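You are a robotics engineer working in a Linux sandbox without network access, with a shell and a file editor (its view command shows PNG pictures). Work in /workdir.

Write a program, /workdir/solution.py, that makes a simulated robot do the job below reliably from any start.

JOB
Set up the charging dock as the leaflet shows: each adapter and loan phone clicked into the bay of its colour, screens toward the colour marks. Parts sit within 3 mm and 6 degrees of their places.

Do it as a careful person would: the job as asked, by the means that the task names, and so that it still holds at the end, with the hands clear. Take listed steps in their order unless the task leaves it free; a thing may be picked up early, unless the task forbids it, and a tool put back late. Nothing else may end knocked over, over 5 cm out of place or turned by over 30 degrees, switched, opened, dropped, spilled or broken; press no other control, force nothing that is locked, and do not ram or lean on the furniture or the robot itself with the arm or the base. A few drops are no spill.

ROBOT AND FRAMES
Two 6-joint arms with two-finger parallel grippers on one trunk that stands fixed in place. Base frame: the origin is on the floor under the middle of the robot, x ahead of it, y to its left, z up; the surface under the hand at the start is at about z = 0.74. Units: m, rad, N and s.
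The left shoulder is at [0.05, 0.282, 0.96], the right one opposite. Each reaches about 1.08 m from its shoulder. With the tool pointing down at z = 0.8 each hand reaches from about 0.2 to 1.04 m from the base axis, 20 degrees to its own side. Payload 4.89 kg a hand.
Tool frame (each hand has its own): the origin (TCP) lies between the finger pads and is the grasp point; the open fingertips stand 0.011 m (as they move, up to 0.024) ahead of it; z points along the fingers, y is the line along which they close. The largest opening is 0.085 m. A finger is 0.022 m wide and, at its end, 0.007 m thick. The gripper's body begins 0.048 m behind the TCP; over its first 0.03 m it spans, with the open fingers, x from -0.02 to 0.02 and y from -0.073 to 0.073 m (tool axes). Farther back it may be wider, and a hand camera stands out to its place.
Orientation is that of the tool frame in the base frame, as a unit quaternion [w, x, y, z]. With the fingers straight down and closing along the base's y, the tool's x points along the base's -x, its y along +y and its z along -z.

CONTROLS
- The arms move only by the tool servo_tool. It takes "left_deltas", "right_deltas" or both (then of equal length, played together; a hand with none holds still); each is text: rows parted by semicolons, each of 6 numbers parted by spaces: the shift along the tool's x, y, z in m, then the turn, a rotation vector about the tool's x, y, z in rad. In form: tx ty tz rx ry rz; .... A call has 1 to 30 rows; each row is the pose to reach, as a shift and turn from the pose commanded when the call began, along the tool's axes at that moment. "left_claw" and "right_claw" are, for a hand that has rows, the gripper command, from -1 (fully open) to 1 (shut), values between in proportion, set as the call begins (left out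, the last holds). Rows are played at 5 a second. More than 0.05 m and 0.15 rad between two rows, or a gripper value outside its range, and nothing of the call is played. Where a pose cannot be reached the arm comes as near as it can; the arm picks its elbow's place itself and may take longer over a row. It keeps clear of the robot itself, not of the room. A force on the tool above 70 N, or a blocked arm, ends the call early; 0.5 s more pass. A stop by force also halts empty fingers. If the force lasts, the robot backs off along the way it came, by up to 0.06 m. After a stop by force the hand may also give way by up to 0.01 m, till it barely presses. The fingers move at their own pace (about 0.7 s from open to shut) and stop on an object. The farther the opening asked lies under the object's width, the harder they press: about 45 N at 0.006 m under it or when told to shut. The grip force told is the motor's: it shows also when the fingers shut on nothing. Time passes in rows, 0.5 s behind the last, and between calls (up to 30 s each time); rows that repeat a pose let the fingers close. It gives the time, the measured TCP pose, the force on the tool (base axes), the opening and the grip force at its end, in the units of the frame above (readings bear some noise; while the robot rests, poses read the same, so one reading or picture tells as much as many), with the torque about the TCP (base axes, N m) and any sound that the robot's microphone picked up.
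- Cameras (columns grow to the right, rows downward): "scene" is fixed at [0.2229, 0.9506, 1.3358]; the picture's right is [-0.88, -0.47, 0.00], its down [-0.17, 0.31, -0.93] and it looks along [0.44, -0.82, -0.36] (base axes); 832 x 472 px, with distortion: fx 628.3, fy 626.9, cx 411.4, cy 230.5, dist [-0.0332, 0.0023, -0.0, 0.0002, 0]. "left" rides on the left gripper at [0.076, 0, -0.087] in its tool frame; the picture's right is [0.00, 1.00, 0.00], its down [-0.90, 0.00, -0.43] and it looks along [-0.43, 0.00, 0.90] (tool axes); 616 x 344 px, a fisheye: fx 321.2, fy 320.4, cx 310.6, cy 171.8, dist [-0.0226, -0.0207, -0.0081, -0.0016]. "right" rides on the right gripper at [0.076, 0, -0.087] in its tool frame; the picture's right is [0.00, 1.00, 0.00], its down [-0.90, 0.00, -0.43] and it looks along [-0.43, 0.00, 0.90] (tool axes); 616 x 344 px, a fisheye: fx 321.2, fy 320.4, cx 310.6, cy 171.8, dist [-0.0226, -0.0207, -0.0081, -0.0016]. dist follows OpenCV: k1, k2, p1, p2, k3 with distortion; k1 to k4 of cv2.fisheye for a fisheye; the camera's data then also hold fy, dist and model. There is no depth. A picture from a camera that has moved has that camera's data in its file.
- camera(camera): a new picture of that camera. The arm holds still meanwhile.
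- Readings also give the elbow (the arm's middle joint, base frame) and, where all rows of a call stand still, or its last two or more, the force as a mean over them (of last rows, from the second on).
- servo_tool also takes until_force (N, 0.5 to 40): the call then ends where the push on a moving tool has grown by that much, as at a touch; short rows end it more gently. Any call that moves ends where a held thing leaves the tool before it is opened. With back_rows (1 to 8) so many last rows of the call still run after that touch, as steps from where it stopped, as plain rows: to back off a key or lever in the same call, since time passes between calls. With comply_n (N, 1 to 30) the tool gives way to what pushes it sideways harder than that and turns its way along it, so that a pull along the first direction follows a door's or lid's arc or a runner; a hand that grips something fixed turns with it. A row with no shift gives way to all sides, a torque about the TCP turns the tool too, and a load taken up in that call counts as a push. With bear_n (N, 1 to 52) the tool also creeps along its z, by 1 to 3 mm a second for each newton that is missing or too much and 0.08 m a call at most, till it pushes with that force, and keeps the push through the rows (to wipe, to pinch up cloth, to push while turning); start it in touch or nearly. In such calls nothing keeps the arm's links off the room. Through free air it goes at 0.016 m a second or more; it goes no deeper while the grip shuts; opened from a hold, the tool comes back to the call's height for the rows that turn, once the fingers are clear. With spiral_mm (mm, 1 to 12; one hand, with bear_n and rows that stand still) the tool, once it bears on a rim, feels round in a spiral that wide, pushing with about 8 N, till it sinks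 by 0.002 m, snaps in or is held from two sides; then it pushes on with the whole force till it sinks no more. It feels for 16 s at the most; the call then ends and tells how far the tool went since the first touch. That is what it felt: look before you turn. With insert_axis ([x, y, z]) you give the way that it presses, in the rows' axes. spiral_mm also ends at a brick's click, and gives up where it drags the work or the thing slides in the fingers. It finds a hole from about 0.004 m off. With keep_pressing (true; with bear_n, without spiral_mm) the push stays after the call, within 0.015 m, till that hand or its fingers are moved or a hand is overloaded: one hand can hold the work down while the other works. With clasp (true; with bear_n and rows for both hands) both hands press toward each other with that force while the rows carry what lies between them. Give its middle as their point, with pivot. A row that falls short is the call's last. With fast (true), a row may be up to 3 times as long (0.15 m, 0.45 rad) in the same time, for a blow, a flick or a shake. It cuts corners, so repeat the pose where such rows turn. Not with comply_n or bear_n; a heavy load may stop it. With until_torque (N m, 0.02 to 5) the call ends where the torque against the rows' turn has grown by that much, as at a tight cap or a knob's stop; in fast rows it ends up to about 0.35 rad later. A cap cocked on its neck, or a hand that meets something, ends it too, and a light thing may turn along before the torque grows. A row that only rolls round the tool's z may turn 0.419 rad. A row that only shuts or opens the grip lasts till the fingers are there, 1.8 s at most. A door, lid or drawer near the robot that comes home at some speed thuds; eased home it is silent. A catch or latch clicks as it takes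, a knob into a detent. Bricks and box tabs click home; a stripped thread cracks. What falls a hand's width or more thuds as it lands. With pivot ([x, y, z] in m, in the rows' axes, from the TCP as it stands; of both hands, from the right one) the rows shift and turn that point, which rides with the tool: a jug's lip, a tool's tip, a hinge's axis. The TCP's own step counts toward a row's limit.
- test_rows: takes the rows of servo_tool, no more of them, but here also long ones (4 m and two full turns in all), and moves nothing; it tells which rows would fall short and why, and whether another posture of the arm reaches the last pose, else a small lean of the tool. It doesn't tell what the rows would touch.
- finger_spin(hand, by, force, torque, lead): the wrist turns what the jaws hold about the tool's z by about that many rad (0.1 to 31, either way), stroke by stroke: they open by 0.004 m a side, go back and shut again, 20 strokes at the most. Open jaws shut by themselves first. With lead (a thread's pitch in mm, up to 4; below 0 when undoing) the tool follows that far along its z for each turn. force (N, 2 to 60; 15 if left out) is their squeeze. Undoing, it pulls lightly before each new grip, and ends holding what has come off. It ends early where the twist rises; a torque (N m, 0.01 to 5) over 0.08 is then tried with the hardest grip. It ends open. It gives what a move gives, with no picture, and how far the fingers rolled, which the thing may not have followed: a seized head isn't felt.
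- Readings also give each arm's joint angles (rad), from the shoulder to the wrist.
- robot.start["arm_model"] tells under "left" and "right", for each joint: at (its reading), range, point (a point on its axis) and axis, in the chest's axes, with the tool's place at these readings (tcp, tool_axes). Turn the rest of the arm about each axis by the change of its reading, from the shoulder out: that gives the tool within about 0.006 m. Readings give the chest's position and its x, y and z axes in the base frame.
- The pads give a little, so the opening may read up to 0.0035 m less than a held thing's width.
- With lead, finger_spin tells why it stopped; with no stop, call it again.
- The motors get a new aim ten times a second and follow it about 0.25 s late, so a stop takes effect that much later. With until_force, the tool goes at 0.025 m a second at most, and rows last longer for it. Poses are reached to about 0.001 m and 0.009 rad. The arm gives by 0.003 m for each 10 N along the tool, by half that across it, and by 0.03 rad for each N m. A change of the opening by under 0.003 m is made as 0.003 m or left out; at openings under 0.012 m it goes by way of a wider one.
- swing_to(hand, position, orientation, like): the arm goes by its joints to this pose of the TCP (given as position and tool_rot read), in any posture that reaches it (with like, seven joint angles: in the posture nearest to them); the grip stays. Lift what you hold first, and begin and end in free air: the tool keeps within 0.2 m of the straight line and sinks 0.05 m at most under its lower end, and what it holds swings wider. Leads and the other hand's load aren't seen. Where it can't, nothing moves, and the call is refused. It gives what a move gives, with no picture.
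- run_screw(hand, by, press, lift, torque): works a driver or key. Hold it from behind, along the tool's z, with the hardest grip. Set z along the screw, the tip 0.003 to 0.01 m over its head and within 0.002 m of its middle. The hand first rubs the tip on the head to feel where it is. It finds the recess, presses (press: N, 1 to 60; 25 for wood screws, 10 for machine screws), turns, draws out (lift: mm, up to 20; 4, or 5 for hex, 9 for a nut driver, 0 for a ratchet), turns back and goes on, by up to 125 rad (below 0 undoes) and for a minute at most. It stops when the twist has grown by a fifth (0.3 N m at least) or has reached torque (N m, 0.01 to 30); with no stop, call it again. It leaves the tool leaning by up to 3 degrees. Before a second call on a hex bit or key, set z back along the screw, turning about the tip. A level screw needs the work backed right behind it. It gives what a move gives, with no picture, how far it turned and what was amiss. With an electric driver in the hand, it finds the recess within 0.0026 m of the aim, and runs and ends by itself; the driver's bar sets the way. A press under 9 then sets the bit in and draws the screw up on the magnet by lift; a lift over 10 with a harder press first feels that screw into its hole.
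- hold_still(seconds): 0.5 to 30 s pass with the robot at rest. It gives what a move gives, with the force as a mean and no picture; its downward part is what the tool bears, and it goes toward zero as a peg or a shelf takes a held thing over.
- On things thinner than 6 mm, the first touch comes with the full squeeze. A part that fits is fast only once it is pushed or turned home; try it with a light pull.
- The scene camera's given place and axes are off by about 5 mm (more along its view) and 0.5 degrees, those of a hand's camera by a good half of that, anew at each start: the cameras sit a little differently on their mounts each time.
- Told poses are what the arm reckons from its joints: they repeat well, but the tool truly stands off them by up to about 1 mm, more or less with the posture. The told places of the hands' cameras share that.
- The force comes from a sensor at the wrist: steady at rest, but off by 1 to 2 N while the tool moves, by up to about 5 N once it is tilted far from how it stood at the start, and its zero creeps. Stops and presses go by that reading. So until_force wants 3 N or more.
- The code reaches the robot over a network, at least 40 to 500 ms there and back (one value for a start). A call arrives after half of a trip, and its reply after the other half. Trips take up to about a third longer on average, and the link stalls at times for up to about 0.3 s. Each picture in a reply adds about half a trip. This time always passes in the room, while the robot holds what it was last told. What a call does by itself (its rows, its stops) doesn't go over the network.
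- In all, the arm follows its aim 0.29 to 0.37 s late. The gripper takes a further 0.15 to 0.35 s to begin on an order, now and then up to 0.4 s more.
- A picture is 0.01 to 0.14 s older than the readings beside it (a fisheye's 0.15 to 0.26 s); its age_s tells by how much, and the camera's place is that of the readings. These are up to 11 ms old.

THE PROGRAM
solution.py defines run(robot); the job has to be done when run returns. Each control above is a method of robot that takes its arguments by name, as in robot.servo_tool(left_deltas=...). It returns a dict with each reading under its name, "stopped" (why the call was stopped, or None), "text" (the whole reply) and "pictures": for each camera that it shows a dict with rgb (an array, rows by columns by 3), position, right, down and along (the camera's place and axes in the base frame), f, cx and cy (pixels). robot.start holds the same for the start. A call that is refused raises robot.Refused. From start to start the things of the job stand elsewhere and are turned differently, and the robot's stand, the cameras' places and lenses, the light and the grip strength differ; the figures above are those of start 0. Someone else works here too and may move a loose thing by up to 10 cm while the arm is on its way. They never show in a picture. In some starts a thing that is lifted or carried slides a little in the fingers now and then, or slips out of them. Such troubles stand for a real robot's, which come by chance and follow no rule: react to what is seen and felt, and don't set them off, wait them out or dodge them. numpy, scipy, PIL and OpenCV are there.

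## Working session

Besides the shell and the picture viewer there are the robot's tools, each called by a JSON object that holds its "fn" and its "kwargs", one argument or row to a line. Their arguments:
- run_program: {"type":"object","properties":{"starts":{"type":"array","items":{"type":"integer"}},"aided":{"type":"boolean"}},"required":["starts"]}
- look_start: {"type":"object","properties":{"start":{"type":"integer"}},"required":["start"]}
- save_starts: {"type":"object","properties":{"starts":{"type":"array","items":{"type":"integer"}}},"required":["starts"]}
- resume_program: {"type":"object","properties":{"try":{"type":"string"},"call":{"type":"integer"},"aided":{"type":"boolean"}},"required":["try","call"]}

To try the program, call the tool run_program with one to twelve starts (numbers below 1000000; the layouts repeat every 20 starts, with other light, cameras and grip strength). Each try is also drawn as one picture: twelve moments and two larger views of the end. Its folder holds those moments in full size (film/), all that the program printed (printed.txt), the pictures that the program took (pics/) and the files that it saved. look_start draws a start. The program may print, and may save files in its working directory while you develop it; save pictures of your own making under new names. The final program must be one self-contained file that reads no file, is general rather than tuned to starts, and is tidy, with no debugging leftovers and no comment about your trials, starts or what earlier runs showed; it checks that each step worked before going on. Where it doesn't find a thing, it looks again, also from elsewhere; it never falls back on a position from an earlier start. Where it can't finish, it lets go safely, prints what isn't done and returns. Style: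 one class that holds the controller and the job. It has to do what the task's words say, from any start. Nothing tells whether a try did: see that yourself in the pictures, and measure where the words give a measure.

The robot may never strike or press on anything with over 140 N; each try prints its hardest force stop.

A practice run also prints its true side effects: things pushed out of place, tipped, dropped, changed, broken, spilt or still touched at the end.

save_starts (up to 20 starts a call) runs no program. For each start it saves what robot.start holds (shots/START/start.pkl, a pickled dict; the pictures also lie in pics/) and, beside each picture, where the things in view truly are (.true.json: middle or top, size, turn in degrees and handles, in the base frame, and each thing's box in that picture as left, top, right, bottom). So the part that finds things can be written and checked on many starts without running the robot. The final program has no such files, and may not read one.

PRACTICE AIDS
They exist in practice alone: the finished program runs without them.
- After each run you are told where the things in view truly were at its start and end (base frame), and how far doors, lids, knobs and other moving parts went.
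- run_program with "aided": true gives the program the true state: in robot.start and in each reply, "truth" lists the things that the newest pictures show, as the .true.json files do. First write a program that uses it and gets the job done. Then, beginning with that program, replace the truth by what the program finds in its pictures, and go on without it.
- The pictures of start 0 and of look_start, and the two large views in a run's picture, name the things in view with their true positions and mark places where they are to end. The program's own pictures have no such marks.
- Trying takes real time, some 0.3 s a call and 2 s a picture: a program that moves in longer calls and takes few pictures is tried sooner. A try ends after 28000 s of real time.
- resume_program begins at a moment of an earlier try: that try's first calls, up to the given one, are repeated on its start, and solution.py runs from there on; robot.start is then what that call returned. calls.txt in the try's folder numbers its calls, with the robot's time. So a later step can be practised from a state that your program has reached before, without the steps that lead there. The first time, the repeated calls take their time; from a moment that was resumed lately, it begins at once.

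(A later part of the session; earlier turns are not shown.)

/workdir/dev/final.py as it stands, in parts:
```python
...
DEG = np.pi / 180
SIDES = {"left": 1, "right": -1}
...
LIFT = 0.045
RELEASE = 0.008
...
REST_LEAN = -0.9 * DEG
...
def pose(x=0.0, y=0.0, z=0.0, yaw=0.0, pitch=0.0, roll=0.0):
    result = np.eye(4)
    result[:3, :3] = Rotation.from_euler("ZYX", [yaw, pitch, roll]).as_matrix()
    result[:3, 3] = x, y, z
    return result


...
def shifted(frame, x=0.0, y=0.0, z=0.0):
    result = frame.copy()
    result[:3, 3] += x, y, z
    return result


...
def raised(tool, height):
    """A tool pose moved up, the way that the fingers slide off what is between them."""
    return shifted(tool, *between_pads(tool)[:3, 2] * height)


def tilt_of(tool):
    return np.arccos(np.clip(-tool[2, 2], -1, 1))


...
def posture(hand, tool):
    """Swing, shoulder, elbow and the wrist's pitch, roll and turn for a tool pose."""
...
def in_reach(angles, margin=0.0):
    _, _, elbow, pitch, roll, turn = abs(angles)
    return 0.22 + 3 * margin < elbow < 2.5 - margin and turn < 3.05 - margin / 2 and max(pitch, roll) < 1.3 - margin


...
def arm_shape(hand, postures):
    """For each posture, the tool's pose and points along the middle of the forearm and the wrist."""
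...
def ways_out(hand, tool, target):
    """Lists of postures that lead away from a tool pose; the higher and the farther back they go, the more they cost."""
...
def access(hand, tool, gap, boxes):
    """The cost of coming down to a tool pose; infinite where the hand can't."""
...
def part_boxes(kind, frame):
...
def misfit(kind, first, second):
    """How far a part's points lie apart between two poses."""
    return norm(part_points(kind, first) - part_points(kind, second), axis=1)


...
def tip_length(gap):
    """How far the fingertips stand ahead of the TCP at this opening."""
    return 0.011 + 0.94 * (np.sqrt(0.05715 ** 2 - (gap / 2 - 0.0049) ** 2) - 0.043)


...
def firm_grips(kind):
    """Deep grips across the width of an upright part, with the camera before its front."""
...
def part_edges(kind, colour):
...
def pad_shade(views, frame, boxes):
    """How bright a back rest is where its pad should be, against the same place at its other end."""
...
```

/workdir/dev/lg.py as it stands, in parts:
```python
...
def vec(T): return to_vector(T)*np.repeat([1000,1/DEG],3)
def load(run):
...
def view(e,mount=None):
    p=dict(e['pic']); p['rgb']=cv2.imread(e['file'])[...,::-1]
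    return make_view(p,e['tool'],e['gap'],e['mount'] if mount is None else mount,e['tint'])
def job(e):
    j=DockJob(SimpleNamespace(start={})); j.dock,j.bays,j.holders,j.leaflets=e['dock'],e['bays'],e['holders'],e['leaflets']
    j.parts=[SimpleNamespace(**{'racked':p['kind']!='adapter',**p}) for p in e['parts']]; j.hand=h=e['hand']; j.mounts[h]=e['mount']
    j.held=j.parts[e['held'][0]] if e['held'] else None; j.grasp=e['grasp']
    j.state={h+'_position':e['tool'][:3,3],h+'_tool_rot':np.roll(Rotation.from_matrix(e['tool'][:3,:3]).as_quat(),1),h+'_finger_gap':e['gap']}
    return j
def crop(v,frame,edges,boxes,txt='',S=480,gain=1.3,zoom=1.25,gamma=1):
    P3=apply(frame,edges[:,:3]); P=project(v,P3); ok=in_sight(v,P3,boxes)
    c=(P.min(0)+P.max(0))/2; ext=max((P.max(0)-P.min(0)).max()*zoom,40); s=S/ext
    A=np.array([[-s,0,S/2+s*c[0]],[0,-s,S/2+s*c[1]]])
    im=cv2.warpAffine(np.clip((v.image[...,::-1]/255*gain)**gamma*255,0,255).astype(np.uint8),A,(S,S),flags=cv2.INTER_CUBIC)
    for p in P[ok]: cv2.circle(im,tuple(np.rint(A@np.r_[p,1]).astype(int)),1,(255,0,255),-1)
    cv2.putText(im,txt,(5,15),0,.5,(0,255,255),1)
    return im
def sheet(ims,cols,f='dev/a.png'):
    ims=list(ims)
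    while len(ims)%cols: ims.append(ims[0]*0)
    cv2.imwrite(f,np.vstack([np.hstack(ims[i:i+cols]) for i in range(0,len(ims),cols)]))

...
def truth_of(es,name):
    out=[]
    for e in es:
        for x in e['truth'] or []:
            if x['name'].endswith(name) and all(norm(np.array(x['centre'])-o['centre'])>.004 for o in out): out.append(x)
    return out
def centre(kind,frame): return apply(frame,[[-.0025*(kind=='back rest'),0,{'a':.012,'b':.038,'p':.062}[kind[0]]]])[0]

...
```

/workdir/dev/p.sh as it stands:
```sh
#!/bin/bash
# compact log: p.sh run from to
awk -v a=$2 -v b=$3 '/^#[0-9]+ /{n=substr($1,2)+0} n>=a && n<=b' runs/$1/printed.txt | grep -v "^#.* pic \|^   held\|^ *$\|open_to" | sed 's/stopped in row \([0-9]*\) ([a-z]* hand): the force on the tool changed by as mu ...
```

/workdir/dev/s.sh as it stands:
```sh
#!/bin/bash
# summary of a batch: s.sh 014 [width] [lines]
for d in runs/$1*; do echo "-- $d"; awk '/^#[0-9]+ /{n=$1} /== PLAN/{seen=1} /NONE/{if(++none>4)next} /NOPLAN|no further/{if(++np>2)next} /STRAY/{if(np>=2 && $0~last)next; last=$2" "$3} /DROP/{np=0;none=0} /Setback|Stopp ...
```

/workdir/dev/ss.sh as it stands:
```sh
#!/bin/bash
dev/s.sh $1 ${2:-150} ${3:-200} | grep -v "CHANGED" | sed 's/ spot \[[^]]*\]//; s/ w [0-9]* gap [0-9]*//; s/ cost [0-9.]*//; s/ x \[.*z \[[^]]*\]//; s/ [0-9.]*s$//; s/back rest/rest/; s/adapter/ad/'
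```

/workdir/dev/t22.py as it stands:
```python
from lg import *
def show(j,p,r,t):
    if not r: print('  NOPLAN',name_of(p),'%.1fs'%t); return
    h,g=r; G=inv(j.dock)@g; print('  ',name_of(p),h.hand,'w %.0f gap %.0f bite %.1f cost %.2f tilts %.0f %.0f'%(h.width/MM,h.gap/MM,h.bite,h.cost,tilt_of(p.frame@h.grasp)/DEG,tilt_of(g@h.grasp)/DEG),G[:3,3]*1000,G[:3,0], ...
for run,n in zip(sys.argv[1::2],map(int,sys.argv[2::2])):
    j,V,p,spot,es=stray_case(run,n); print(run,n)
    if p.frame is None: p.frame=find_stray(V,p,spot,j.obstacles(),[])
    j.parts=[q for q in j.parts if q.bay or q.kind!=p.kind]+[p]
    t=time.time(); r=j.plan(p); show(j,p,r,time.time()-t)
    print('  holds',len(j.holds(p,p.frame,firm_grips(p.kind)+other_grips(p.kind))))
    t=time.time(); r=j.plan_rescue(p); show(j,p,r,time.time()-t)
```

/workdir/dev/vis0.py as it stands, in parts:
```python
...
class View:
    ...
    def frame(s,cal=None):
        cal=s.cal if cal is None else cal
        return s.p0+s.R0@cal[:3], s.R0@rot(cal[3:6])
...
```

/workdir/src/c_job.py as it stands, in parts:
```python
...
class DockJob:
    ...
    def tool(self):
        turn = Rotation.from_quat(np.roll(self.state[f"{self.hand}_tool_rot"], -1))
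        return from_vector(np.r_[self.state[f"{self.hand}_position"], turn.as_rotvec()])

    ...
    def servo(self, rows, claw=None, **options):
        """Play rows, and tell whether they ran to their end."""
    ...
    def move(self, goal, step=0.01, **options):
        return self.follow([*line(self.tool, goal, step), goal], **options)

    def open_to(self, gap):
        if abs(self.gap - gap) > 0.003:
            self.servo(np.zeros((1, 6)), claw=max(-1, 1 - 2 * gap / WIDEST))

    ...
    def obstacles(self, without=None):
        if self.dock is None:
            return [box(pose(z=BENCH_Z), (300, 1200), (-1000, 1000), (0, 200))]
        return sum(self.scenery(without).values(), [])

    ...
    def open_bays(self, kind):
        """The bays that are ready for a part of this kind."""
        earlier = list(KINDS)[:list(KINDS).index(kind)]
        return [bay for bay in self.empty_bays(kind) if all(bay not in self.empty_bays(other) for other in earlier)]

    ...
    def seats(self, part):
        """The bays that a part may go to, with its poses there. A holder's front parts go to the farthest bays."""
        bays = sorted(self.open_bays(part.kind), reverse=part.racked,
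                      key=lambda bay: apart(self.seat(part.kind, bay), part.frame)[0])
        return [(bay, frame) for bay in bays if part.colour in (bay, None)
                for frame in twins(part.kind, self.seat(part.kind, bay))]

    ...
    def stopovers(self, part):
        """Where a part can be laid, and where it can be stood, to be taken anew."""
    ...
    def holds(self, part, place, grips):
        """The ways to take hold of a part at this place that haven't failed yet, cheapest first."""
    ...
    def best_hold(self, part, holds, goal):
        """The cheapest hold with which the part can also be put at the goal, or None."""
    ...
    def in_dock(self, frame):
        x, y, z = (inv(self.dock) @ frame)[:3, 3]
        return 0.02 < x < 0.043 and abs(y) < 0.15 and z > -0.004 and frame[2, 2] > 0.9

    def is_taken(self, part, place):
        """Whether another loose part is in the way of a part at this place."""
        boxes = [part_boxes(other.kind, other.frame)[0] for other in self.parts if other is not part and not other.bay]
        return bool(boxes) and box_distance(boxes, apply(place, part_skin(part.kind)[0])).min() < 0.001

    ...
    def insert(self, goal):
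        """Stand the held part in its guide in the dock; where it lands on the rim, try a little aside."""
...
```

```bash
cd /workdir && export OMP_NUM_THREADS=1; cat > dev/t38.py <<'E'
from lg import *
L=load('023_start106')
e=[e for e in L if e['n']==664][0]
j=job(e)
p=[q for q in j.parts if q.kind=='back rest' and not q.bay and not q.racked][0]
print(vec(inv(j.dock)@p.frame), j.dock[:3,3], j.open_bays('back rest'))
lying,stand=j.stopovers(p); seats=[s for _,s in j.seats(p)]
for nm,place in (('now',p.frame),('ideal',stand[-1])):
    H=j.holds(p,place,firm_grips(p.kind)); print(nm,len(H))
    for h in H: print('  ',h.hand,tilt_of(place@h.grasp)/DEG,posture(h.hand,place@h.grasp),posture(h.hand,raised(place@h.grasp,LIFT)),h.cost,[access(h.hand,s@h.grasp,h.width+RELEASE,j.obstacles(p)) for s in seats])
for hand in SIDES:
  for g in firm_grips(p.kind):
    T=p.frame@g.grasp; print(hand,round(tilt_of(T)/DEG),posture(hand,T),posture(hand,raised(T,LIFT))[2])
E
python3 dev/t38.py; dev/p.sh 023_start106 2545 2560; dev/p.sh 023_start106 2586 2600;  dev/p.sh 023_start106 2628 2641; cat dev/ov.py
```

```text
[  38.   -132.      0.      1.41   -0.    179.99] [0.84 0.1  0.75] ['white']
now 0
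ideal 1
   right 0.1623043706611454 [-0.29  1.24  0.41 -0.   -0.   -2.85] [-0.29  1.23  0.32 -0.   -0.   -2.85] 1.6075821114133646 [np.float64(1.3523001914554298)]
left 1 [-0.36  1.44  0.    0.02 -0.   -2.78] 0.0
left 11 [-0.35  1.43  0.    0.18 -0.06 -2.8 ] 0.0
left 21 [-0.33  1.44  0.    0.35 -0.11 -2.83] 0.0
left 31 [-0.32  1.45  0.    0.52 -0.16 -2.86] 0.0
left 41 [-0.31  1.46  0.    0.69 -0.2  -2.9 ] 0.0
left 51 [-0.3   1.49  0.    0.87 -0.23 -2.95] 0.0
left 61 [-0.29  1.51  0.    1.04 -0.25 -2.99] 0.0
right 1 [-0.29  1.27  0.35  0.01 -0.01 -2.85] 0.23264659587254982
right 11 [-0.28  1.43  0.    0.18 -0.05 -2.87] 0.0
right 21 [-0.27  1.43  0.    0.35 -0.1  -2.89] 0.0
right 31 [-0.26  1.44  0.    0.52 -0.13 -2.92] 0.0
right 41 [-0.25  1.46  0.    0.7  -0.16 -2.95] 0.0
right 51 [-0.24  1.48  0.    0.87 -0.19 -2.99] 0.0
right 61 [-0.24  1.51  0.    1.05 -0.21 -3.03] 0.0
#2545 pick r {'uf': 5} [0.8782, -0.0715, 0.8344] [-0.3, 1.1, -1.0] 0.016   
#2546 pick r {'right_claw': 1.0} [0.8783, -0.0717, 0.8345] [-0.3, -0.1, -0.8] 0.0039   
#2547 pick r {'uf': 15} [0.8788, -0.0712, 0.8797] [0.1, 1.7, -2.8] 0.0039   TRUE [-0.9  0.4  0.9] 1/1
   see_held back rest [ 0.9 -0.1  0.  -0.  -0.   0.4] [0.45 0.41]
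#2549 travel r  [0.8443, -0.0719, 0.8897] [0.7, 0.7, -2.1] 0.0039   TRUE [-0.3  0.   0.9] 1/1
#2550 travel r  [0.7303, 0.0136, 0.9617] [0.6, -0.8, -1.0] 0.0039   TRUE [-0.8  0.1  0.7] 51/51
#2551 travel r  [0.638, 0.0573, 1.244] [-3.9, 0.1, -4.9] 0.0039   TRUE [-0.4  0.1  1.5] 14/15
#2552 travel r  [0.7241, 0.1434, 0.8622] [-3.9, -0.1, -3.1] 0.0039   TRUE [-0.7  1.1  1.5] 15/15
   see_held back rest [-0.3  0.1 -0.   0.   0.   0. ] [0.73 0.8 ]
#2554 set_down r {'uf': 5} [0.7189, 0.1361, 0.8231] [-3.0, 0.4, -2.9] 0.0039   TRUE [-0.1  0.5  1.6] 15/15
#2555 set_down r {'uf': 3} [0.7167, 0.135, 0.8181] [-3.6, 1.3, -2.6] 0.0039 STOP10TRUE [-0.6  0.6  1.2] 15/15
#2557 release r  [0.7255, 0.143, 0.8611] [-2.9, 0.2, -4.8] 0.012   
   LOSE back rest had to be laid down anew q 0.80 TRUE [ 5.9  9.1 44.1] 15/15
Setback: the back rest had to be laid down anew.
#2559 release r  [0.733, 0.1494, 0.9049] [-3.5, 0.2, -3.9] 0.0199   
#2560 travel r  [0.7357, -0.2086, 1.0515] [1.8, -0.2, -0.2] 0.0199   
#2586 travel l  [0.6454, 0.1191, 0.8237] [-0.4, -0.3, -2.9] 0.0851   
#2588 travel l  [0.6927, 0.211, 0.8237] [-0.8, -1.6, -1.0] 0.0851   
   STRAY back rest views 6 spot [-82.  20.  -9.] q 0.69 ([0.754, 0.118, 0.745], -42.0, 90) x [ 0.  0. -1.] z [0.67 0.74 0.  ] TRUE [1.3 0.  0.6] 90/90
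== NOPLAN back rest 25.5s
== PLAN back rest left w 76 gap 85 bite 2.6 cost 5.97 tilts 0 0 VIA [-138.   -0.  -12.   -0.   90.   -0.] 1.1s
#2590 travel l  [0.7526, 0.1177, 0.8004] [-0.3, 0.8, -1.8] 0.0851   
   see_part back rest [ 0.  -1.3 -0.3 -0.5  0.   0. ] q 0.75 TRUE [0.8 0.9 0.6] 90/90
#2592 pick l  [0.753, 0.1173, 0.7907] [-0.4, -0.1, -1.5] 0.0851   
#2593 pick l {'uf': 5} [0.7536, 0.1168, 0.7577] [-0.1, 0.3, -1.4] 0.0851   
   see_part back rest [ 0.  -0.   0.   0.3 -0.   0. ] q 0.67 TRUE [0.6 1.  0.7] 90/90
#2595 pick l {'uf': 3} [0.7533, 0.1172, 0.7502] [-0.4, -0.2, 1.4] 0.0851   
#2596 pick l  [0.753, 0.1174, 0.7549] [0.5, 0.5, -1.6] 0.0851   
#2597 pick l {'left_claw': 1.0} [0.7547, 0.1159, 0.7691] [-5.0, -1.9, 25.4] 0.0325   
   LOSE back rest was missed by the fingers q 0.67 TRUE [0.6 1.  0.7] 90/90
Setback: the back rest was missed by the fingers.
#2599 release l  [0.7531, 0.1167, 0.7997] [0.3, 0.4, -1.8] 0.0403   
#2600 travel l  [0.7064, 0.4397, 1.051] [0.2, 0.2, -2.3] 0.0403   
#2629 travel l  [0.6917, 0.2064, 0.8235] [-0.9, -2.1, -0.9] 0.0851   
   STRAY back rest views 6 spot [-82.  16.  -9.] q 0.69 ([0.759, 0.12, 0.745], -43.0, 90) x [ 0.  0. -1.] z [0.68 0.73 0.  ] TRUE [1.4 0.2 0.7] 90/90
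== NOPLAN back rest 26.2s
== PLAN back rest left w 76 gap 85 bite 1.9 cost 7.37 tilts 0 0 VIA [-138.   -0.  -12.   -0.   90.   -0.] 1.0s
#2631 travel l  [0.7573, 0.1185, 0.8009] [-0.3, 1.0, -1.9] 0.0851   
   see_part back rest [ 0.  -1.1 -0.1 -0.4  0.   0. ] q 0.77 TRUE [0.8 0.9 0.7] 90/90
#2633 pick l  [0.7583, 0.1198, 0.7908] [-0.2, 0.3, -1.4] 0.0851   
#2634 pick l {'uf': 5} [0.7581, 0.119, 0.7585] [0.0, 0.4, -1.0] 0.0851   
   see_part back rest [ 0.   0.1 -0.1  0.3 -0.   0. ] q 0.72 TRUE [0.9 1.  0.8] 90/90
#2636 pick l {'uf': 3} [0.7582, 0.1187, 0.7501] [0.2, 0.2, -0.9] 0.0851   
#2637 pick l  [0.758, 0.1188, 0.7564] [-0.4, 0.2, -1.7] 0.0851   
#2638 pick l {'left_claw': 1.0} [0.7614, 0.1177, 0.7724] [-0.6, 0.6, 23.3] 0.0 stopped in row 1 (left hand): the force on the tool passed its limit at 70  ['stops so far: 1, the hardest at 70 N'] 
   LOSE back rest was missed by the fingers q 0.72 TRUE [0.9 1.  0.8] 90/90
Setback: the back rest was missed by the fingers.
#2640 release l  [0.7593, 0.1183, 0.8094] [-0.3, -0.2, -1.8] 0.0081  ['stops so far: 1, the hardest at 70 N'] 
#2641 travel l  [0.7071, 0.3794, 1.0502] [0.7, 0.3, -2.2] 0.0081  ['stops so far: 1, the hardest at 70 N'] 
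from lg import *
# ov.py run kind n1 n2 ... : overlay the believed pose (as in the next log entry) on pictures
run,kind=sys.argv[1],{'a':'adapter','b':'back rest','p':'phone'}[sys.argv[2]]
L=load(run); ims=[]
for n in map(int,sys.argv[3:]):
    i=min(range(len(L)),key=lambda i:abs(L[i]['n']-n)); e=L[i]; j=job(e); v=view(e)
    st=next((x['stray'] for x in L[i:i+6] if 'stray' in x),None) if 'search' in e['tag'] else None
    if st: p=new_part(st[1],st[2],st[4] if st[4] is not None else pose(*st[3])@pose(z=-KINDS[kind].size[2]/2))
    else: p=j.held or min([p for p in j.parts if p.kind==kind],key=lambda p:norm(middle_of(kind,p.frame)-(e['tool']@pose(z=.04))[:3,3]))
    ims.append(crop(v,p.frame,part_edges(kind,p.colour),j.obstacles(p)+part_boxes(kind,p.frame),f"{e['n']} {e['tag'][-1]}",S=400,gain=1.1,zoom=1.4))
sheet(ims,min(4,len(ims)) if len(ims)!=6 else 3)
```

```bash
cd /workdir && cat dev/t35.py; cat dev/t36.py; cat dev/rep.py; cat dev/build.sh
```

```text
from lg import *
import multiprocessing as mp
# carry routes replayed: height, nearness to the front edge
def one(run):
    L=pickle.load(open(f'{run}/log.pkl','rb')); out=[]
    L=[e for e in L if not ('look_across' in e['tag'])]
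    for a,b in zip(L,L[1:]):
        if a['held'] and b['held'] and a['hand']==b['hand'] and stride(a['tool'],b['tool'])>.05:
            j=job(a); p=j.held; t=time.time(); legs=j.route(b['tool']); t=time.time()-t
            if not legs: out.append((p.kind,None,run[5:],a['n'])); continue
            F=inv(j.dock)@np.vstack([[a['tool']]]+legs)@inv(j.grasp); M=np.array([middle_of(p.kind,f) for f in F]); h=M[:,2]+.014
            sd=.02+.25*h; from scipy.stats import norm as N
            risk=(N.sf((M[:,0]+.184)/sd)[1:]*norm(np.diff(M,axis=0),axis=1)).sum()
            out.append((p.kind,risk,run[5:],a['n'],int(h.max()*1000),int(M[:,0].min()*1000),(M[0]*1000).astype(int).tolist(),(M[-1]*1000).astype(int).tolist(),len(legs),norm(np.diff(M,axis=0),axis=1).sum(),t))
    return out
if __name__=='__main__':
    R=sum(mp.Pool(2).map(one,sorted(sum([glob.glob(f'runs/{a}*') for a in sys.argv[1:]],[])),1),[])
    print('none',[r[2:] for r in R if r[1] is None])
    for k in KINDS:
        S=sorted([r for r in R if r[0]==k and r[1] is not None],key=lambda r:-r[1])
        print(k,len(S),'risk/carry mm %.1f len %.0f'%(1000*np.mean([r[1] for r in S]),1000*np.mean([r[-2] for r in S])),'h',np.percentile([r[4] for r in S],[50,80,95,100]),'t %.2f %.1f'%(np.mean([r[-1] for r in S]),max(r[-1] for r in S)))
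        for r in S[:5]: print('   %.0f'%(r[1]*1000),*r[2:-2])
from lg import *
import multiprocessing as mp
# normal flow offline on all layouts (holders optionally moved), for two bay orders
RUNS={}
for r in sorted(glob.glob('runs/01[6-9]*')+glob.glob('runs/02[0-2]*')):
    if r[5:8] not in('017','018'): RUNS[int(r.split('start')[1])%20]=r
def far(self,part):
    bays=sorted(self.open_bays(part.kind),key=lambda bay:-abs(self.seat(part.kind,bay)[1,3]-part.frame[1,3]))
    return [(bay,f) for bay in bays if part.colour in (bay,None) for f in twins(part.kind,self.seat(part.kind,bay))]
def one(a):
    n,mode=a; L=pickle.load(open(RUNS[n]+'/log.pkl','rb')); j=job([e for e in L if 'pick' in e['tag']][0]); out=[]
    if mode: j.seats=lambda p:far(j,p)
    for p in j.loose('adapter'): p.frame,p.bay=j.seat(p.kind,p.colour),p.colour
    for kind in list(KINDS)[1:3-mode]:
        for p in sorted(j.loose(kind),key=lambda p:p.frame[0,3]):
            s=''
            for _ in range(4):
                r=j.plan(p)
                if not r: s+='NONE'; break
                h,g=r; s+=f"{h.hand[0]}{tilt_of(g@h.grasp)/DEG:.0f}"+(f'(b{h.bite:.0f})' if h.bite<9 else ''); p.frame=g
                if j.bay_of(p): p.bay=j.bay_of(p); s+=p.bay[0].upper(); break
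                s+='>' if j.in_dock(g) else '_'
            out.append(s)
        out.append('|')
    return f"{n:2} {mode} {j.dock[:2,3]} "+' '.join(out)
if __name__=='__main__':
    for l in mp.Pool(2).map(one,list(product(sorted(RUNS),(0,1))),1): print(l)
def rep(f,*pairs):
    f={'a':'src/a_geom.py','b':'src/b_vis.py','c':'src/c_job.py','h':'dev/hook.py'}.get(f,f)
    s=open(f).read()
    for a,b in zip(pairs[::2],pairs[1::2]):
        assert s.count(a)==1,(s.count(a),a)
        s=s.replace(a,b)
    open(f,'w').write(s)
#!/bin/bash
# build.sh [final | DROPS [run n]...]
cd /workdir
python - "$@" <<'P'
import sys,pickle,base64
s='\n\n\n'.join(open(f'src/{n}.py').read().strip('\n') for n in('a_geom','b_vis','c_job'))+'\n'
open('dev/final.py','w').write(s)
s=''.join(l for l in s.splitlines(True) if 'DEBUG' not in l)
d=dict(zip(('adapter','back rest','phone'),map(int,sys.argv[1]))) if sys.argv[1:] and sys.argv[1].isdigit() else {}
R=[]
for run,n in zip(sys.argv[2::2],map(int,sys.argv[3::2])):
    L=[e for e in pickle.load(open(f'runs/{run}/log.pkl','rb')) if e['n']<=n]; e=L[-1]
    R.append({k:e[k] for k in ('hand','tool','dock','bays','holders','leaflets','parts')}|{'mounts':{x['hand']:x['mount'] for x in L}})
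hook=open('dev/hook.py').read().replace('__DROPS__',repr(d)).replace('__STATES__',repr(base64.b64encode(pickle.dumps(R))))
open('solution.py','w').write(s if 'final' in sys.argv else s+hook)
P
python -m py_compile solution.py && wc -l dev/final.py
```

```bash
cd /workdir && export OMP_NUM_THREADS=1; python3 dev/t35.py 016 019 2>&1 | cut -c1-150; python3 - <<'E'
import sys; sys.path.insert(0,'dev'); from rep import rep
rep('a','''    _, _, elbow, pitch, roll, turn = abs(angles)
    return 0.22 + 3 * margin < elbow < 2.5 - margin and turn < 3.05 - margin / 2 and max(pitch, roll) < 1.3 - margin
''','''    """Whether a posture keeps off the joints' ends, the trunk and the places where the arm may flip over."""
    margins = margin * np.array([1, 1, 3, 1, 1, 0.5])
    return (angles > LEAST_ANGLES + margins).all() and (angles < MOST_ANGLES - margins).all()
''',
'''WIDEST = 0.085
''','''LEAST_ANGLES = np.array([-0.96, -0.7, 0.22, -1.3, -1.3, -3.05])
MOST_ANGLES = np.array([1.15, 1.9, 2.55, 1.3, 1.3, 3.05])
WIDEST = 0.085
''',
'''    steps = [(0, 0, 0.08), (0, 0, 0.04), (0, 0, 0.115), (-0.035, 0, 0.01), (*(0.11 * aside), 0.01)]
    ways = [[start, posture(hand, shifted(tool, *step))] for step in steps]
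    ways = [stops for stops in [*ways, [*ways[0], ways[0][1] - 0.2 * shoulder]] if in_reach(stops[1])]
    for stops in [[start], *ways, *[[start, start - rise * shoulder] for rise in (0.06, 0.12, 0.2, 0.32, 0.5)]]:
        x, _, z = (arm_shape(hand, stops[-1][None])[0][0] - tool)[:3, 3]
        yield stops, 0.03 * len(stops) + z + max(0, -x)
''','''    steps = [(0, 0, 0.08), (0, 0, 0.04), (0, 0, 0.115), (-0.035, 0, 0.01),
             (*(0.11 * aside), 0.01), (*((0.04, 0.09) * aside), 0.005)]
    ways = [[start, posture(hand, shifted(tool, *step))] for step in steps]
    ways = [stops for stops in [*ways, [*ways[0], ways[0][1] - 0.2 * shoulder]] if in_reach(stops[1])]
    for stops in [[start], *ways, *[[start, start - rise * shoulder] for rise in (0.06, 0.12, 0.2, 0.32, 0.5)]]:
        if stops[-1][1] >= min(LEAST_ANGLES[1], start[1]):
            x, _, z = (arm_shape(hand, stops[-1][None])[0][0] - tool)[:3, 3]
            yield stops, 0.03 * len(stops) + z + max(0, -x)
''')
E
dev/build.sh; python3 dev/t35.py 016 019 | cut -c1-150; ls runs | cut -c1-3 | uniq -c | tr '\n' ' '
```

```text
none []
adapter 66 risk/carry mm 1.1 len 208 h [ 57.    94.   167.75 236.  ] t 0.30 2.8
   29 016_start1 143 135 -150 [-150, -286, 41] [26, 132, 42] 2
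   19 016_start3 77 93 -161 [-161, 153, 39] [24, 44, 42] 2
   7 019_start15 117 236 -76 [-76, -40, 36] [-75, -40, 41] 2
   3 016_start10 257 168 -98 [-90, -31, 43] [-71, 0, 39] 3
   3 016_start3 219 168 -78 [-65, -70, 35] [-78, 0, 39] 3
back rest 125 risk/carry mm 0.6 len 224 h [104.  128.6 136.  247. ] t 0.18 3.0
   13 019_start18 373 104 -127 [-116, -322, 80] [-71, -34, 57] 2
   12 019_start16 399 104 -122 [-122, -260, 80] [-69, 34, 58] 2
   12 019_start4 267 103 -121 [-119, -319, 80] [-69, 35, 57] 2
   5 016_start11 633 231 -69 [-49, 46, 40] [-69, -35, 58] 3
   4 016_start10 400 217 -121 [-121, -60, 37] [-69, -35, 57] 2
phone 46 risk/carry mm 4.9 len 359 h [134.   234.   298.75 416.  ] t 1.34 13.9
   46 019_start17 659 141 -169 [-134, 331, 105] [7, -43, 105] 2
   30 019_start16 728 135 -146 [-136, 281, 104] [5, -44, 104] 2
   20 016_start13 931 416 -113 [-113, 198, 34] [5, -131, 105] 2
   18 019_start18 677 327 -135 [-26, 246, 55] [4, -132, 106] 3
   16 016_start1 576 133 -134 [-92, 314, 104] [4, -44, 103] 2
1533 dev/final.py
none []
adapter 66 risk/carry mm 1.0 len 206 h [ 57.    94.   167.75 236.  ] t 0.40 3.7
   36 016_start3 77 59 -174 [-161, 153, 39] [24, 44, 42] 2
   7 019_start15 117 236 -76 [-76, -40, 36] [-75, -40, 41] 2
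   4 016_start1 143 96 -150 [-150, -286, 41] [26, 132, 42] 3
   3 016_start10 257 168 -98 [-90, -31, 43] [-71, 0, 39] 3
   3 016_start3 219 168 -78 [-65, -70, 35] [-78, 0, 39] 3
back rest 125 risk/carry mm 0.6 len 223 h [102.  126.4 136.  247. ] t 0.24 4.1
   10 019_start16 399 99 -122 [-122, -260, 80] [-69, 34, 58] 2
   10 019_start4 267 99 -120 [-119, -319, 80] [-69, 35, 57] 2
   9 019_start18 373 99 -120 [-116, -322, 80] [-71, -34, 57] 2
   5 016_start11 633 231 -69 [-49, 46, 40] [-69, -35, 58] 3
   5 019_start15 396 98 -112 [-112, -225, 80] [-70, -35, 58] 2
phone 46 risk/carry mm 3.8 len 359 h [131.   234.   298.75 416.  ] t 1.69 16.4
   25 019_start17 659 136 -146 [-134, 331, 105] [7, -43, 105] 2
   22 019_start16 728 131 -139 [-136, 281, 104] [5, -44, 104] 2
   20 016_start13 931 416 -113 [-113, 198, 34] [5, -131, 105] 2
   18 019_start18 677 327 -135 [-26, 246, 55] [4, -132, 106] 3
   12 016_start6 842 128 -124 [-124, 282, 104] [5, -45, 105] 2
      1 002       1 003       1 004       1 005       1 006       1 007      10 008       1 009       1 010       2 011       2 012       8 013       5 014       2 015       6 016       1 017       1 018       6 019       6 020       6 021       8 022       8 023 
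```

```bash
cd /workdir && export OMP_NUM_THREADS=1; python3 - <<'E'
import sys; sys.path.insert(0,'dev'); from rep import rep
rep('a','''def ways_out(hand, tool, target):
    """Lists of postures that lead away from a tool pose; the higher and the farther back they go, the more they cost."""
''','''def ways_out(hand, tool, target, brink):
    """Lists of postures that lead away from a tool pose. Going up or back costs; going back past the brink, much."""
''',
'''            yield stops, 0.03 * len(stops) + z + max(0, -x)
''','''            yield stops, 0.03 * len(stops) + z + max(0, -x) * (5 if tool[0, 3] + x < brink else 1)
''')
rep('c','''        ways = [(leave + arrive[::-1], cost + more) for (leave, cost), (arrive, more)
                in product(ways_out(self.hand, self.tool, goal), ways_out(self.hand, goal, self.tool))]
''','''        brink = self.dock[0, 3] - 0.12 if self.held else 0
        ways = [(leave + arrive[::-1], cost + more) for (leave, cost), (arrive, more)
                in product(ways_out(self.hand, self.tool, goal, brink), ways_out(self.hand, goal, self.tool, brink))]
''',
'''        self.held = self.grasp = self.origin = None
''','''        self.held = self.grasp = self.origin = self.least_gap = None
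''',
'''            if self.gap < 0.002 or "left''','''            if self.gap < self.least_gap or "left''',
'''        if shallow and not self.move(raised(part.frame @ hold.grasp, -0.006), 0.001, until_force=3):
            self.move(raised(self.tool, 0.0012))
''','''        growth = tip_length(hold.width) - tip_length(self.gap)
        if shallow and not self.move(raised(part.frame @ hold.grasp, -0.005 - growth), 0.001, until_force=3):
            self.move(raised(self.tool, 0.0008 + growth))
''',
'''        self.servo(np.zeros((1, 6)), claw=1)
        if abs(self.gap - hold.width) > 0.003:
''','''        self.open_to(max(hold.width - SQUEEZE, 0))
        self.least_gap = max(hold.width - 0.005, 0.002)
        if abs(self.gap - hold.width) > 0.003:
''',
'''    def first_move(self''','''    def settled(self, part, place):
        """A part's pose once it is let go at a place: a back rest leans a little in its slot."""
        return place @ pose(pitch=REST_LEAN * (part.kind == "back rest" and self.in_dock(place)))

    def first_move(self''',
'''            hold = not self.is_taken(part, goal) and self.best_hold(part, holds, goal)
            if hold and (len(stages) == 1 or self.first_move(part, goal, stages[1:])):
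''','''            if self.is_taken(part, goal) or len(stages) > 1 and misfit(part.kind, place, goal).max() < 0.004:
                continue
            hold = self.best_hold(part, holds, goal)
            if hold and (len(stages) == 1 or self.first_move(part, self.settled(part, goal), stages[1:])):
''',
'''        part.frame = goal @ pose(pitch=REST_LEAN * (part.kind == "back rest" and self.in_dock(goal)))
''','''        part.frame = self.settled(part, goal)
''')
rep('a','''RELEASE = 0.008
''','''SQUEEZE, RELEASE = 0.012, 0.008
''')
E
dev/build.sh; python3 dev/t35.py 016 019 | cut -c1-150 | grep -v "^   [0-9] "; python3 dev/t22.py 023_start106 628 023_start106 2540
```

```text
1542 dev/final.py
none []
adapter 66 risk/carry mm 0.8 len 206 h [ 57.    94.   167.75 236.  ] t 0.38 3.5
   19 016_start3 77 93 -161 [-161, 153, 39] [24, 44, 42] 2
back rest 125 risk/carry mm 0.6 len 223 h [102.  126.4 136.  247. ] t 0.23 3.7
   10 019_start16 399 99 -122 [-122, -260, 80] [-69, 34, 58] 2
   10 019_start4 267 99 -120 [-119, -319, 80] [-69, 35, 57] 2
phone 46 risk/carry mm 3.7 len 357 h [131.   234.   269.25 416.  ] t 1.65 15.5
   25 019_start17 659 136 -146 [-134, 331, 105] [7, -43, 105] 2
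   22 019_start16 728 131 -139 [-136, 281, 104] [5, -44, 104] 2
   20 016_start13 931 416 -113 [-113, 198, 34] [5, -131, 105] 2
   14 019_start18 677 251 -81 [-26, 246, 55] [4, -132, 106] 3
   12 016_start6 842 128 -124 [-124, 282, 104] [5, -45, 105] 2
023_start106 628
  NOPLAN back rest 26.1s
  holds 136
   back rest left w 48 gap 60 bite 4.8 cost 5.55 tilts 60 45 [-99.99  -9.83 -13.45] [-0.    0.97 -0.26] [-0.    0.26  0.97] 1.2s
023_start106 2540
  NOPLAN back rest 26.5s
  holds 53
   back rest right w 4 gap 16 bite 7.7 cost 4.78 tilts 60 61 [-106.95   -6.96  -13.46] [ 0.68  0.68 -0.26] [0.18 0.19 0.97] 3.6s
```

```bash
cd /workdir && for s in 101 104 107 111 112 115; do dev/ss.sh 023_start$s | grep -v "PLAN\|STRAY" | sed 's/ \[.*//' | tr '\n' ';' | sed 's/the //g'; echo; done
```

```text
-- runs/023_start101;#73 DROP green ad;#142 DROP red ad;#309 DROP rest;#412 DROP rest;#547 rest did not find its way in.;#673 rest did not find its way in.;#798 rest did not find its way in.;#924 rest did not find its way in.;#984 rest was missed by fingers.;#1112 DROP red phone;#1166 red phone had to be laid down anew.;#1240 DROP white phone;
-- runs/023_start104;#78 DROP yellow ad;#142 REAL SLIP;#330 DROP rest;#440 REAL SLIP;#603 DROP rest;#706 DROP green phone;#752 REAL SLIP;#871 green phone did not find its way in.;#944 DROP white phone;
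-- runs/023_start107;#72 DROP green ad;#113 DROP white ad;#303 DROP rest;#447 DROP rest;#596 DROP red phone;#644 red phone had to be laid down anew.;#758 DROP yellow phone;#794 right hand was held up on its way.;
-- runs/023_start111;#84 DROP red ad;#174 DROP green ad;#324 REAL SLIP;#337 DROP rest;#463 DROP rest;#514 rest had to be laid down anew.;#637 DROP green phone;#802 DROP white phone;
-- runs/023_start112;#72 DROP yellow ad;#179 yellow ad had to be laid down anew.;#218 DROP white ad;#332 DROP rest;#435 DROP rest;#483 REAL SLIP;#611 REAL SLIP;#658 REAL SLIP;#828 DROP white phone;#878 DROP white phone;
-- runs/023_start115;#131 DROP white ad;#188 DROP white ad;#329 DROP rest;#457 DROP rest;#575 DROP red phone;#640 red phone had to be laid down anew.;#756 DROP yellow phone;
```

```bash
cd /workdir && export OMP_NUM_THREADS=1; python3 dev/ov.py 023_start117 a 211 213 215 318 321 217 219 221; dev/p.sh 023_start117 312 324
```

```text
#312 finish r  [0.8163, -0.0936, 0.8248] [0.2, -0.2, -0.9] 0.0147   
#313 travel r  [0.6705, -0.0903, 1.0522] [-0.1, -0.1, -0.3] 0.0147   
== NOPLAN red adapter 1.6s
== PLAN red adapter right w 17 gap 29 bite 4.7 cost 3.54 tilts 0 0 VIA [-75.   9.  -4.  78.  54. -53.] 0.8s
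#316 travel r  [0.8861, -0.2197, 0.8186] [-0.4, 0.0, -0.5] 0.0295   
   see_part red adapter [ 0.1  0.3  0.2  1.8 -0.7  0. ] q 0.59 TRUE [0.9 7.1 0.4] 114/90
#318 pick r  [0.8857, -0.2202, 0.8095] [0.1, 0.0, -0.1] 0.03   
#319 pick r {'uf': 5} [0.8868, -0.2199, 0.7736] [-0.3, 0.0, 0.1] 0.0295   
   see_part red adapter [-0.8 -2.1  0.2 -1.4  0.5 -0. ] q 0.51 TRUE [ 3.8  7.2 -1.6] 90/90
#321 pick r  [0.8841, -0.22, 0.774] [0.2, -0.3, 0.0] 0.0295   
#322 pick r {'right_claw': 1.0} [0.8841, -0.22, 0.774] [0.4, -0.3, -0.2] 0.0   
   LOSE red adapter was missed by the fingers q 0.51 TRUE [ 3.8  7.2 -1.6] 90/90
Setback: the red adapter was missed by the fingers.
#324 release r  [0.8846, -0.2208, 0.8187] [0.4, -0.1, -0.7] 0.008   
```

View /workdir/dev/a.png

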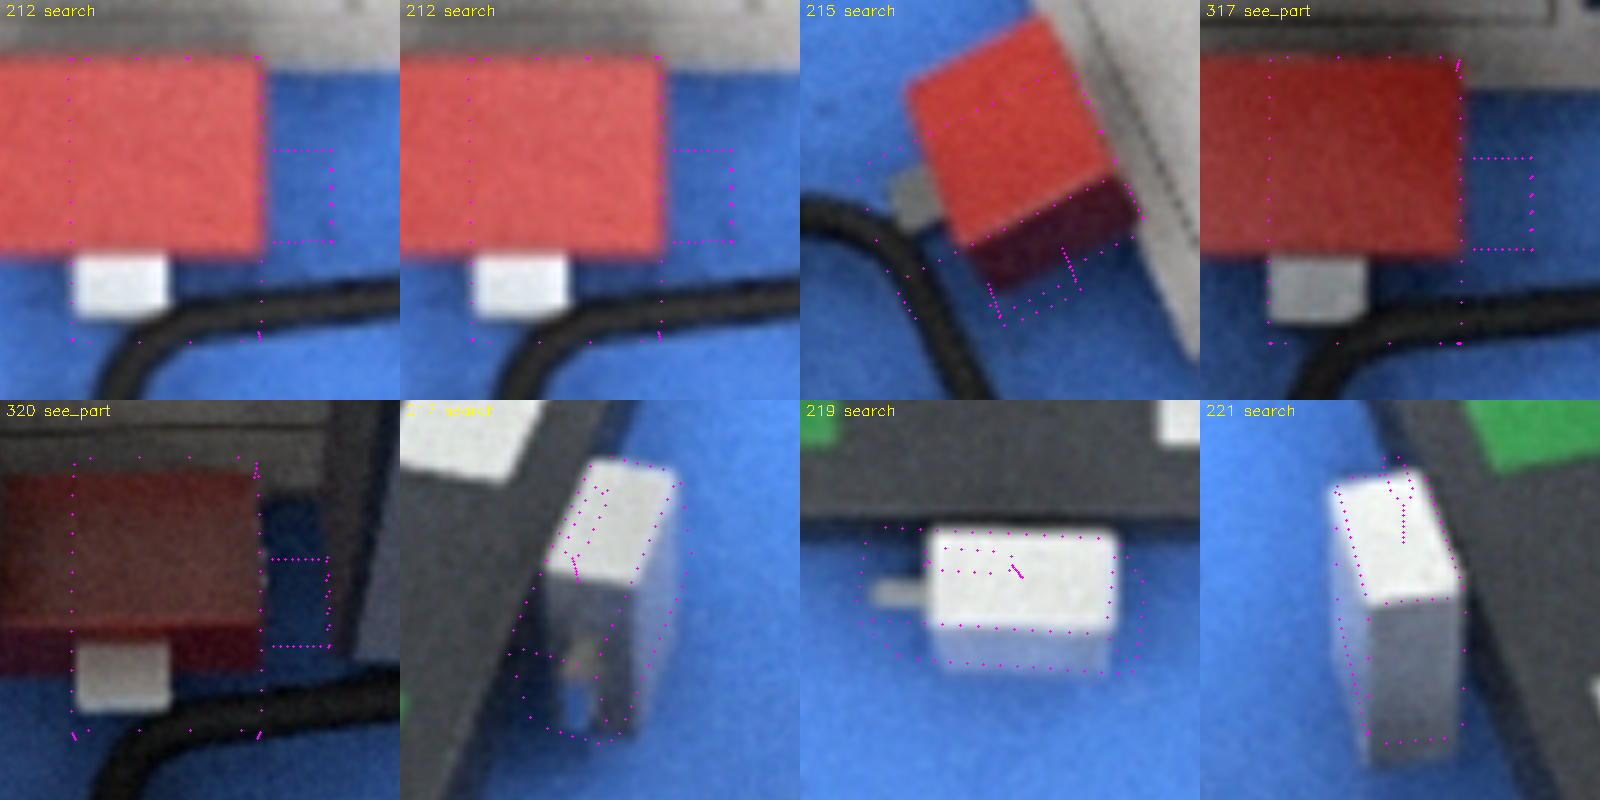

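```bash
cd /workdir && dev/ss.sh 023_start101 | sed -n '10,32p'; dev/p.sh 023_start101 448 482 | grep -v see_dock
```

```text
#412 DROP rest [-15.26 -136.86 52.39]
#448 STRAY rest 6 q 0.76 ([0.632, -0.072, 0.745], 29.0, 90) TRUE [-0.7 0.8 0.8] 90/90
#448 PLAN rest right bite 5.0 tilts 45 45 VIA [38 -44 0 -0 -0 180]
#547 the rest did not find its way in.
#573 PLAN rest right bite 5.0 tilts 45 45 VIA [38 -44 0 -0 -0 180]
#673 the rest did not find its way in.
#699 PLAN rest right bite 5.0 tilts 45 45 VIA [38 -44 0 -0 -0 180]
#798 the rest did not find its way in.
#824 PLAN rest right bite 5.0 tilts 45 45 VIA [38 -44 0 -0 -0 180]
#924 the rest did not find its way in.
#977 PLAN rest right bite 5.0 tilts 45 45 VIA [38 -132 0 -0 -0 180]
#984 the rest was missed by the fingers.
#1016 STRAY rest 6 q 0.77 ([0.694, -0.038, 0.745], 28.0, 90) TRUE [-0.4 0.4 0.8] 90/90
#1016 PLAN rest right bite 5.0 tilts 45 45 VIA [38 -132 0 -0 -0 180]
#1112 DROP red phone [-63.34 254.61 46.93]
#1147 STRAY red phone 6 q 0.79 ([0.678, 0.247, 0.769], 62.0, 90) TRUE [-0.8 0.5 0.1] 90/90
#1147 NOPLAN red phone
#1147 PLAN red phone left bite 11.0 tilts 30 61 VIA [-136 -0 -13 -0 15 0]
#1166 the red phone had to be laid down anew.
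#1199 STRAY red phone 6 q 0.90 ([0.697, 0.118, 0.744], -69.0, 90) TRUE [0 0.3 -0.4] 90/90
#1199 PLAN red phone left bite 5.4 tilts 45 45
#1240 DROP white phone [-23.32 95.18 55.39]
#1274 STRAY white phone 6 q 0.93 ([0.676, 0.172, 0.744], -98.0, 90) TRUE [-0.5 0.8 -0.2] 90/90
   STRAY back rest views 6 spot [-154. -176.   -9.] q 0.76 ([0.632, -0.072, 0.745], 29.0, 90) x [0. 0. 1.] z [-0.48  0.88  0.  ] TRUE [-0.7  0.8  0.8] 90/90
== PLAN back rest right w 48 gap 60 bite 5.0 cost 6.97 tilts 45 45 VIA [ 38. -44.   0.  -0.  -0. 180.] 1.4s
#450 travel r  [0.6256, -0.0597, 0.8079] [-3.5, 0.2, 2.1] 0.0604   
   see_part back rest [-0.   0.4  1.  -0.   0.   0. ] q 0.81 TRUE [-0.6 -0.4  0.9] 90/90
#452 pick r  [0.6249, -0.0582, 0.7985] [-3.2, -0.3, 2.0] 0.0604   
#453 pick r {'uf': 5} [0.6248, -0.0584, 0.7648] [-3.1, -0.4, 2.0] 0.0604   
   see_part back rest [-0.  -0.2  0.   0.2  0.   0. ] q 0.75 TRUE [-0.3 -0.2  0.9] 90/90
#455 pick r  [0.626, -0.0587, 0.7637] [-3.5, -0.2, 2.5] 0.0604   
#456 pick r {'right_claw': 1.0} [0.626, -0.0586, 0.7639] [-3.5, -0.3, 2.7] 0.048   
#457 pick r {'uf': 15} [0.6262, -0.0582, 0.8085] [-3.1, -0.3, 1.1] 0.048   TRUE [-0.2  0.   0.3] 90/90
   see_held back rest [-1.5 -0.1 -0.2 -0.1 -0.1 -0. ] [0.8  0.89]
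#459 travel r  [0.7219, -0.0059, 0.8191] [-3.7, 0.1, 1.6] 0.048   TRUE [-0.2 -0.2  2.3] 90/90
#460 travel r  [0.6677, 0.1162, 0.9585] [1.4, 0.6, -2.7] 0.048   TRUE [-0.8 -1.5  0.4] 180/0
#461 travel r  [0.6817, 0.1208, 0.8363] [1.3, 0.5, -2.4] 0.048   TRUE [-0.7 -1.3  1.4] 180/0
#462 look_across l  [0.52, 0.289, 1.1015] [0.0, -0.7, 0.8] 0.0853   
#464 travel l  [0.4194, 0.379, 1.0606] [0.0, -0.9, -0.1] 0.0853   
   pad_shade 1.02
#465 travel r  [0.6989, 0.0639, 0.8973] [-1.9, 1.9, -0.6] 0.048   TRUE [-2.3  0.3  0.4] 180/0
#466 travel r  [0.7014, 0.0647, 0.8266] [-1.9, 1.8, -0.1] 0.048   TRUE [-1.8  0.5  0.1] 180/0
   pad_shade 1.00
   see_held back rest [ 2.1  0.3 -0.6  0.1 -0.2 -0. ] [0.73 0.77]
#468 travel r  [0.7015, 0.0646, 0.8665] [-1.7, 1.4, -0.5] 0.048   TRUE [0.2 0.8 0.9] 180/0
#469 travel r  [0.811, 0.0553, 0.8477] [-2.0, 1.5, -0.2] 0.048   TRUE [0.5 0.9 1.5] 179/0
   see_held back rest [-0.3 -0.   0.  -0.   0.  -0. ] [0.81 0.83]
#471 insert r {'uf': 6} [0.8088, 0.0551, 0.8268] [-1.3, 1.4, -0.4] 0.048   TRUE [-0.4  1.1  1.6] 180/0
   see_held back rest [-0.1  0.2  0.   0.1  0.   0. ] [0.74 0.85]
#473 insert r {'uf': 6} [0.8097, 0.0551, 0.8227] [-2.1, 1.9, -0.2] 0.048   TRUE [-0.5  0.3  1.6] 180/0
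#474 insert r {'uf': 8} [0.8091, 0.0552, 0.8154] [-2.3, 1.7, 0.8] 0.048 STOP10TRUE [-0.1  1.3  0.7] 179/1
#475 insert r  [0.8095, 0.0552, 0.8274] [-1.6, 1.6, -1.1] 0.048   TRUE [-0.3  1.2  0.8] 180/0
   see_held back rest [-0.2  0.   0.  -0.   0.  -0. ] [0.78 0.84]
#477 insert r {'uf': 6} [0.8106, 0.0549, 0.826] [-2.0, 1.8, -0.9] 0.048   TRUE [-0.6  0.6  1.2] 180/0
   see_held back rest [-0.3 -0.   0.  -0.1  0.   0. ] [0.8  0.88]
#479 insert r {'uf': 6} [0.8095, 0.0555, 0.8225] [-1.8, 1.4, -0.9] 0.048   TRUE [-0.8  0.8  0.7] 180/0
#480 insert r {'uf': 8} [0.8096, 0.0555, 0.8157] [-0.2, 1.4, 1.2] 0.048 STOP10TRUE [-0.9  1.   0.5] 180/0
#481 insert r  [0.8096, 0.0555, 0.8273] [-1.5, 1.1, -1.3] 0.048   TRUE [-0.9  0.9  0.9] 180/0
   see_held back rest [-0.3 -0.   0.  -0.   0.   0. ] [0.84 0.86]
```

```bash
cd /workdir && export OMP_NUM_THREADS=1; grep -h pad_shade runs/023_start101/printed.txt | tr -d '\n' | sed 's/ *pad_shade//g'; echo; cat > dev/t39.py <<'E'
from lg import *
ims=[]
for run in sorted(glob.glob('runs/023*')):
    run=run[5:]; L=load(run); seen=0
    for i,e in enumerate(L):
        if 'look_across' in e['tag']:
            nxt=L[i+1]; j=job(e); p=j.parts[nxt['held'][0]] if nxt['held'] else None
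            if p is None or seen>=(4 if '101' in run else 3): continue
            seen+=1; v=view(e); t=min(truth_of([e],'back rest'),key=lambda t:norm(t['centre']-centre(p.kind,p.frame)))
            s=pad_shade([v],p.frame,j.obstacles(p))
            ims.append(crop(v,p.frame,part_edges(p.kind,None),j.obstacles(p)+part_boxes(p.kind,p.frame),f"{run[-3:]} {e['n']} {s:.2f} t{t['tilt']}",S=260,gain=1.5,zoom=1.4))
sheet(ims,6)
E
python3 dev/t39.py
```

```text
 0.30 0.33 1.00 0.32 1.02 1.00 0.95 1.00 0.96 1.00 1.21 1.00 0.32 0.35 1.00 0.30
```

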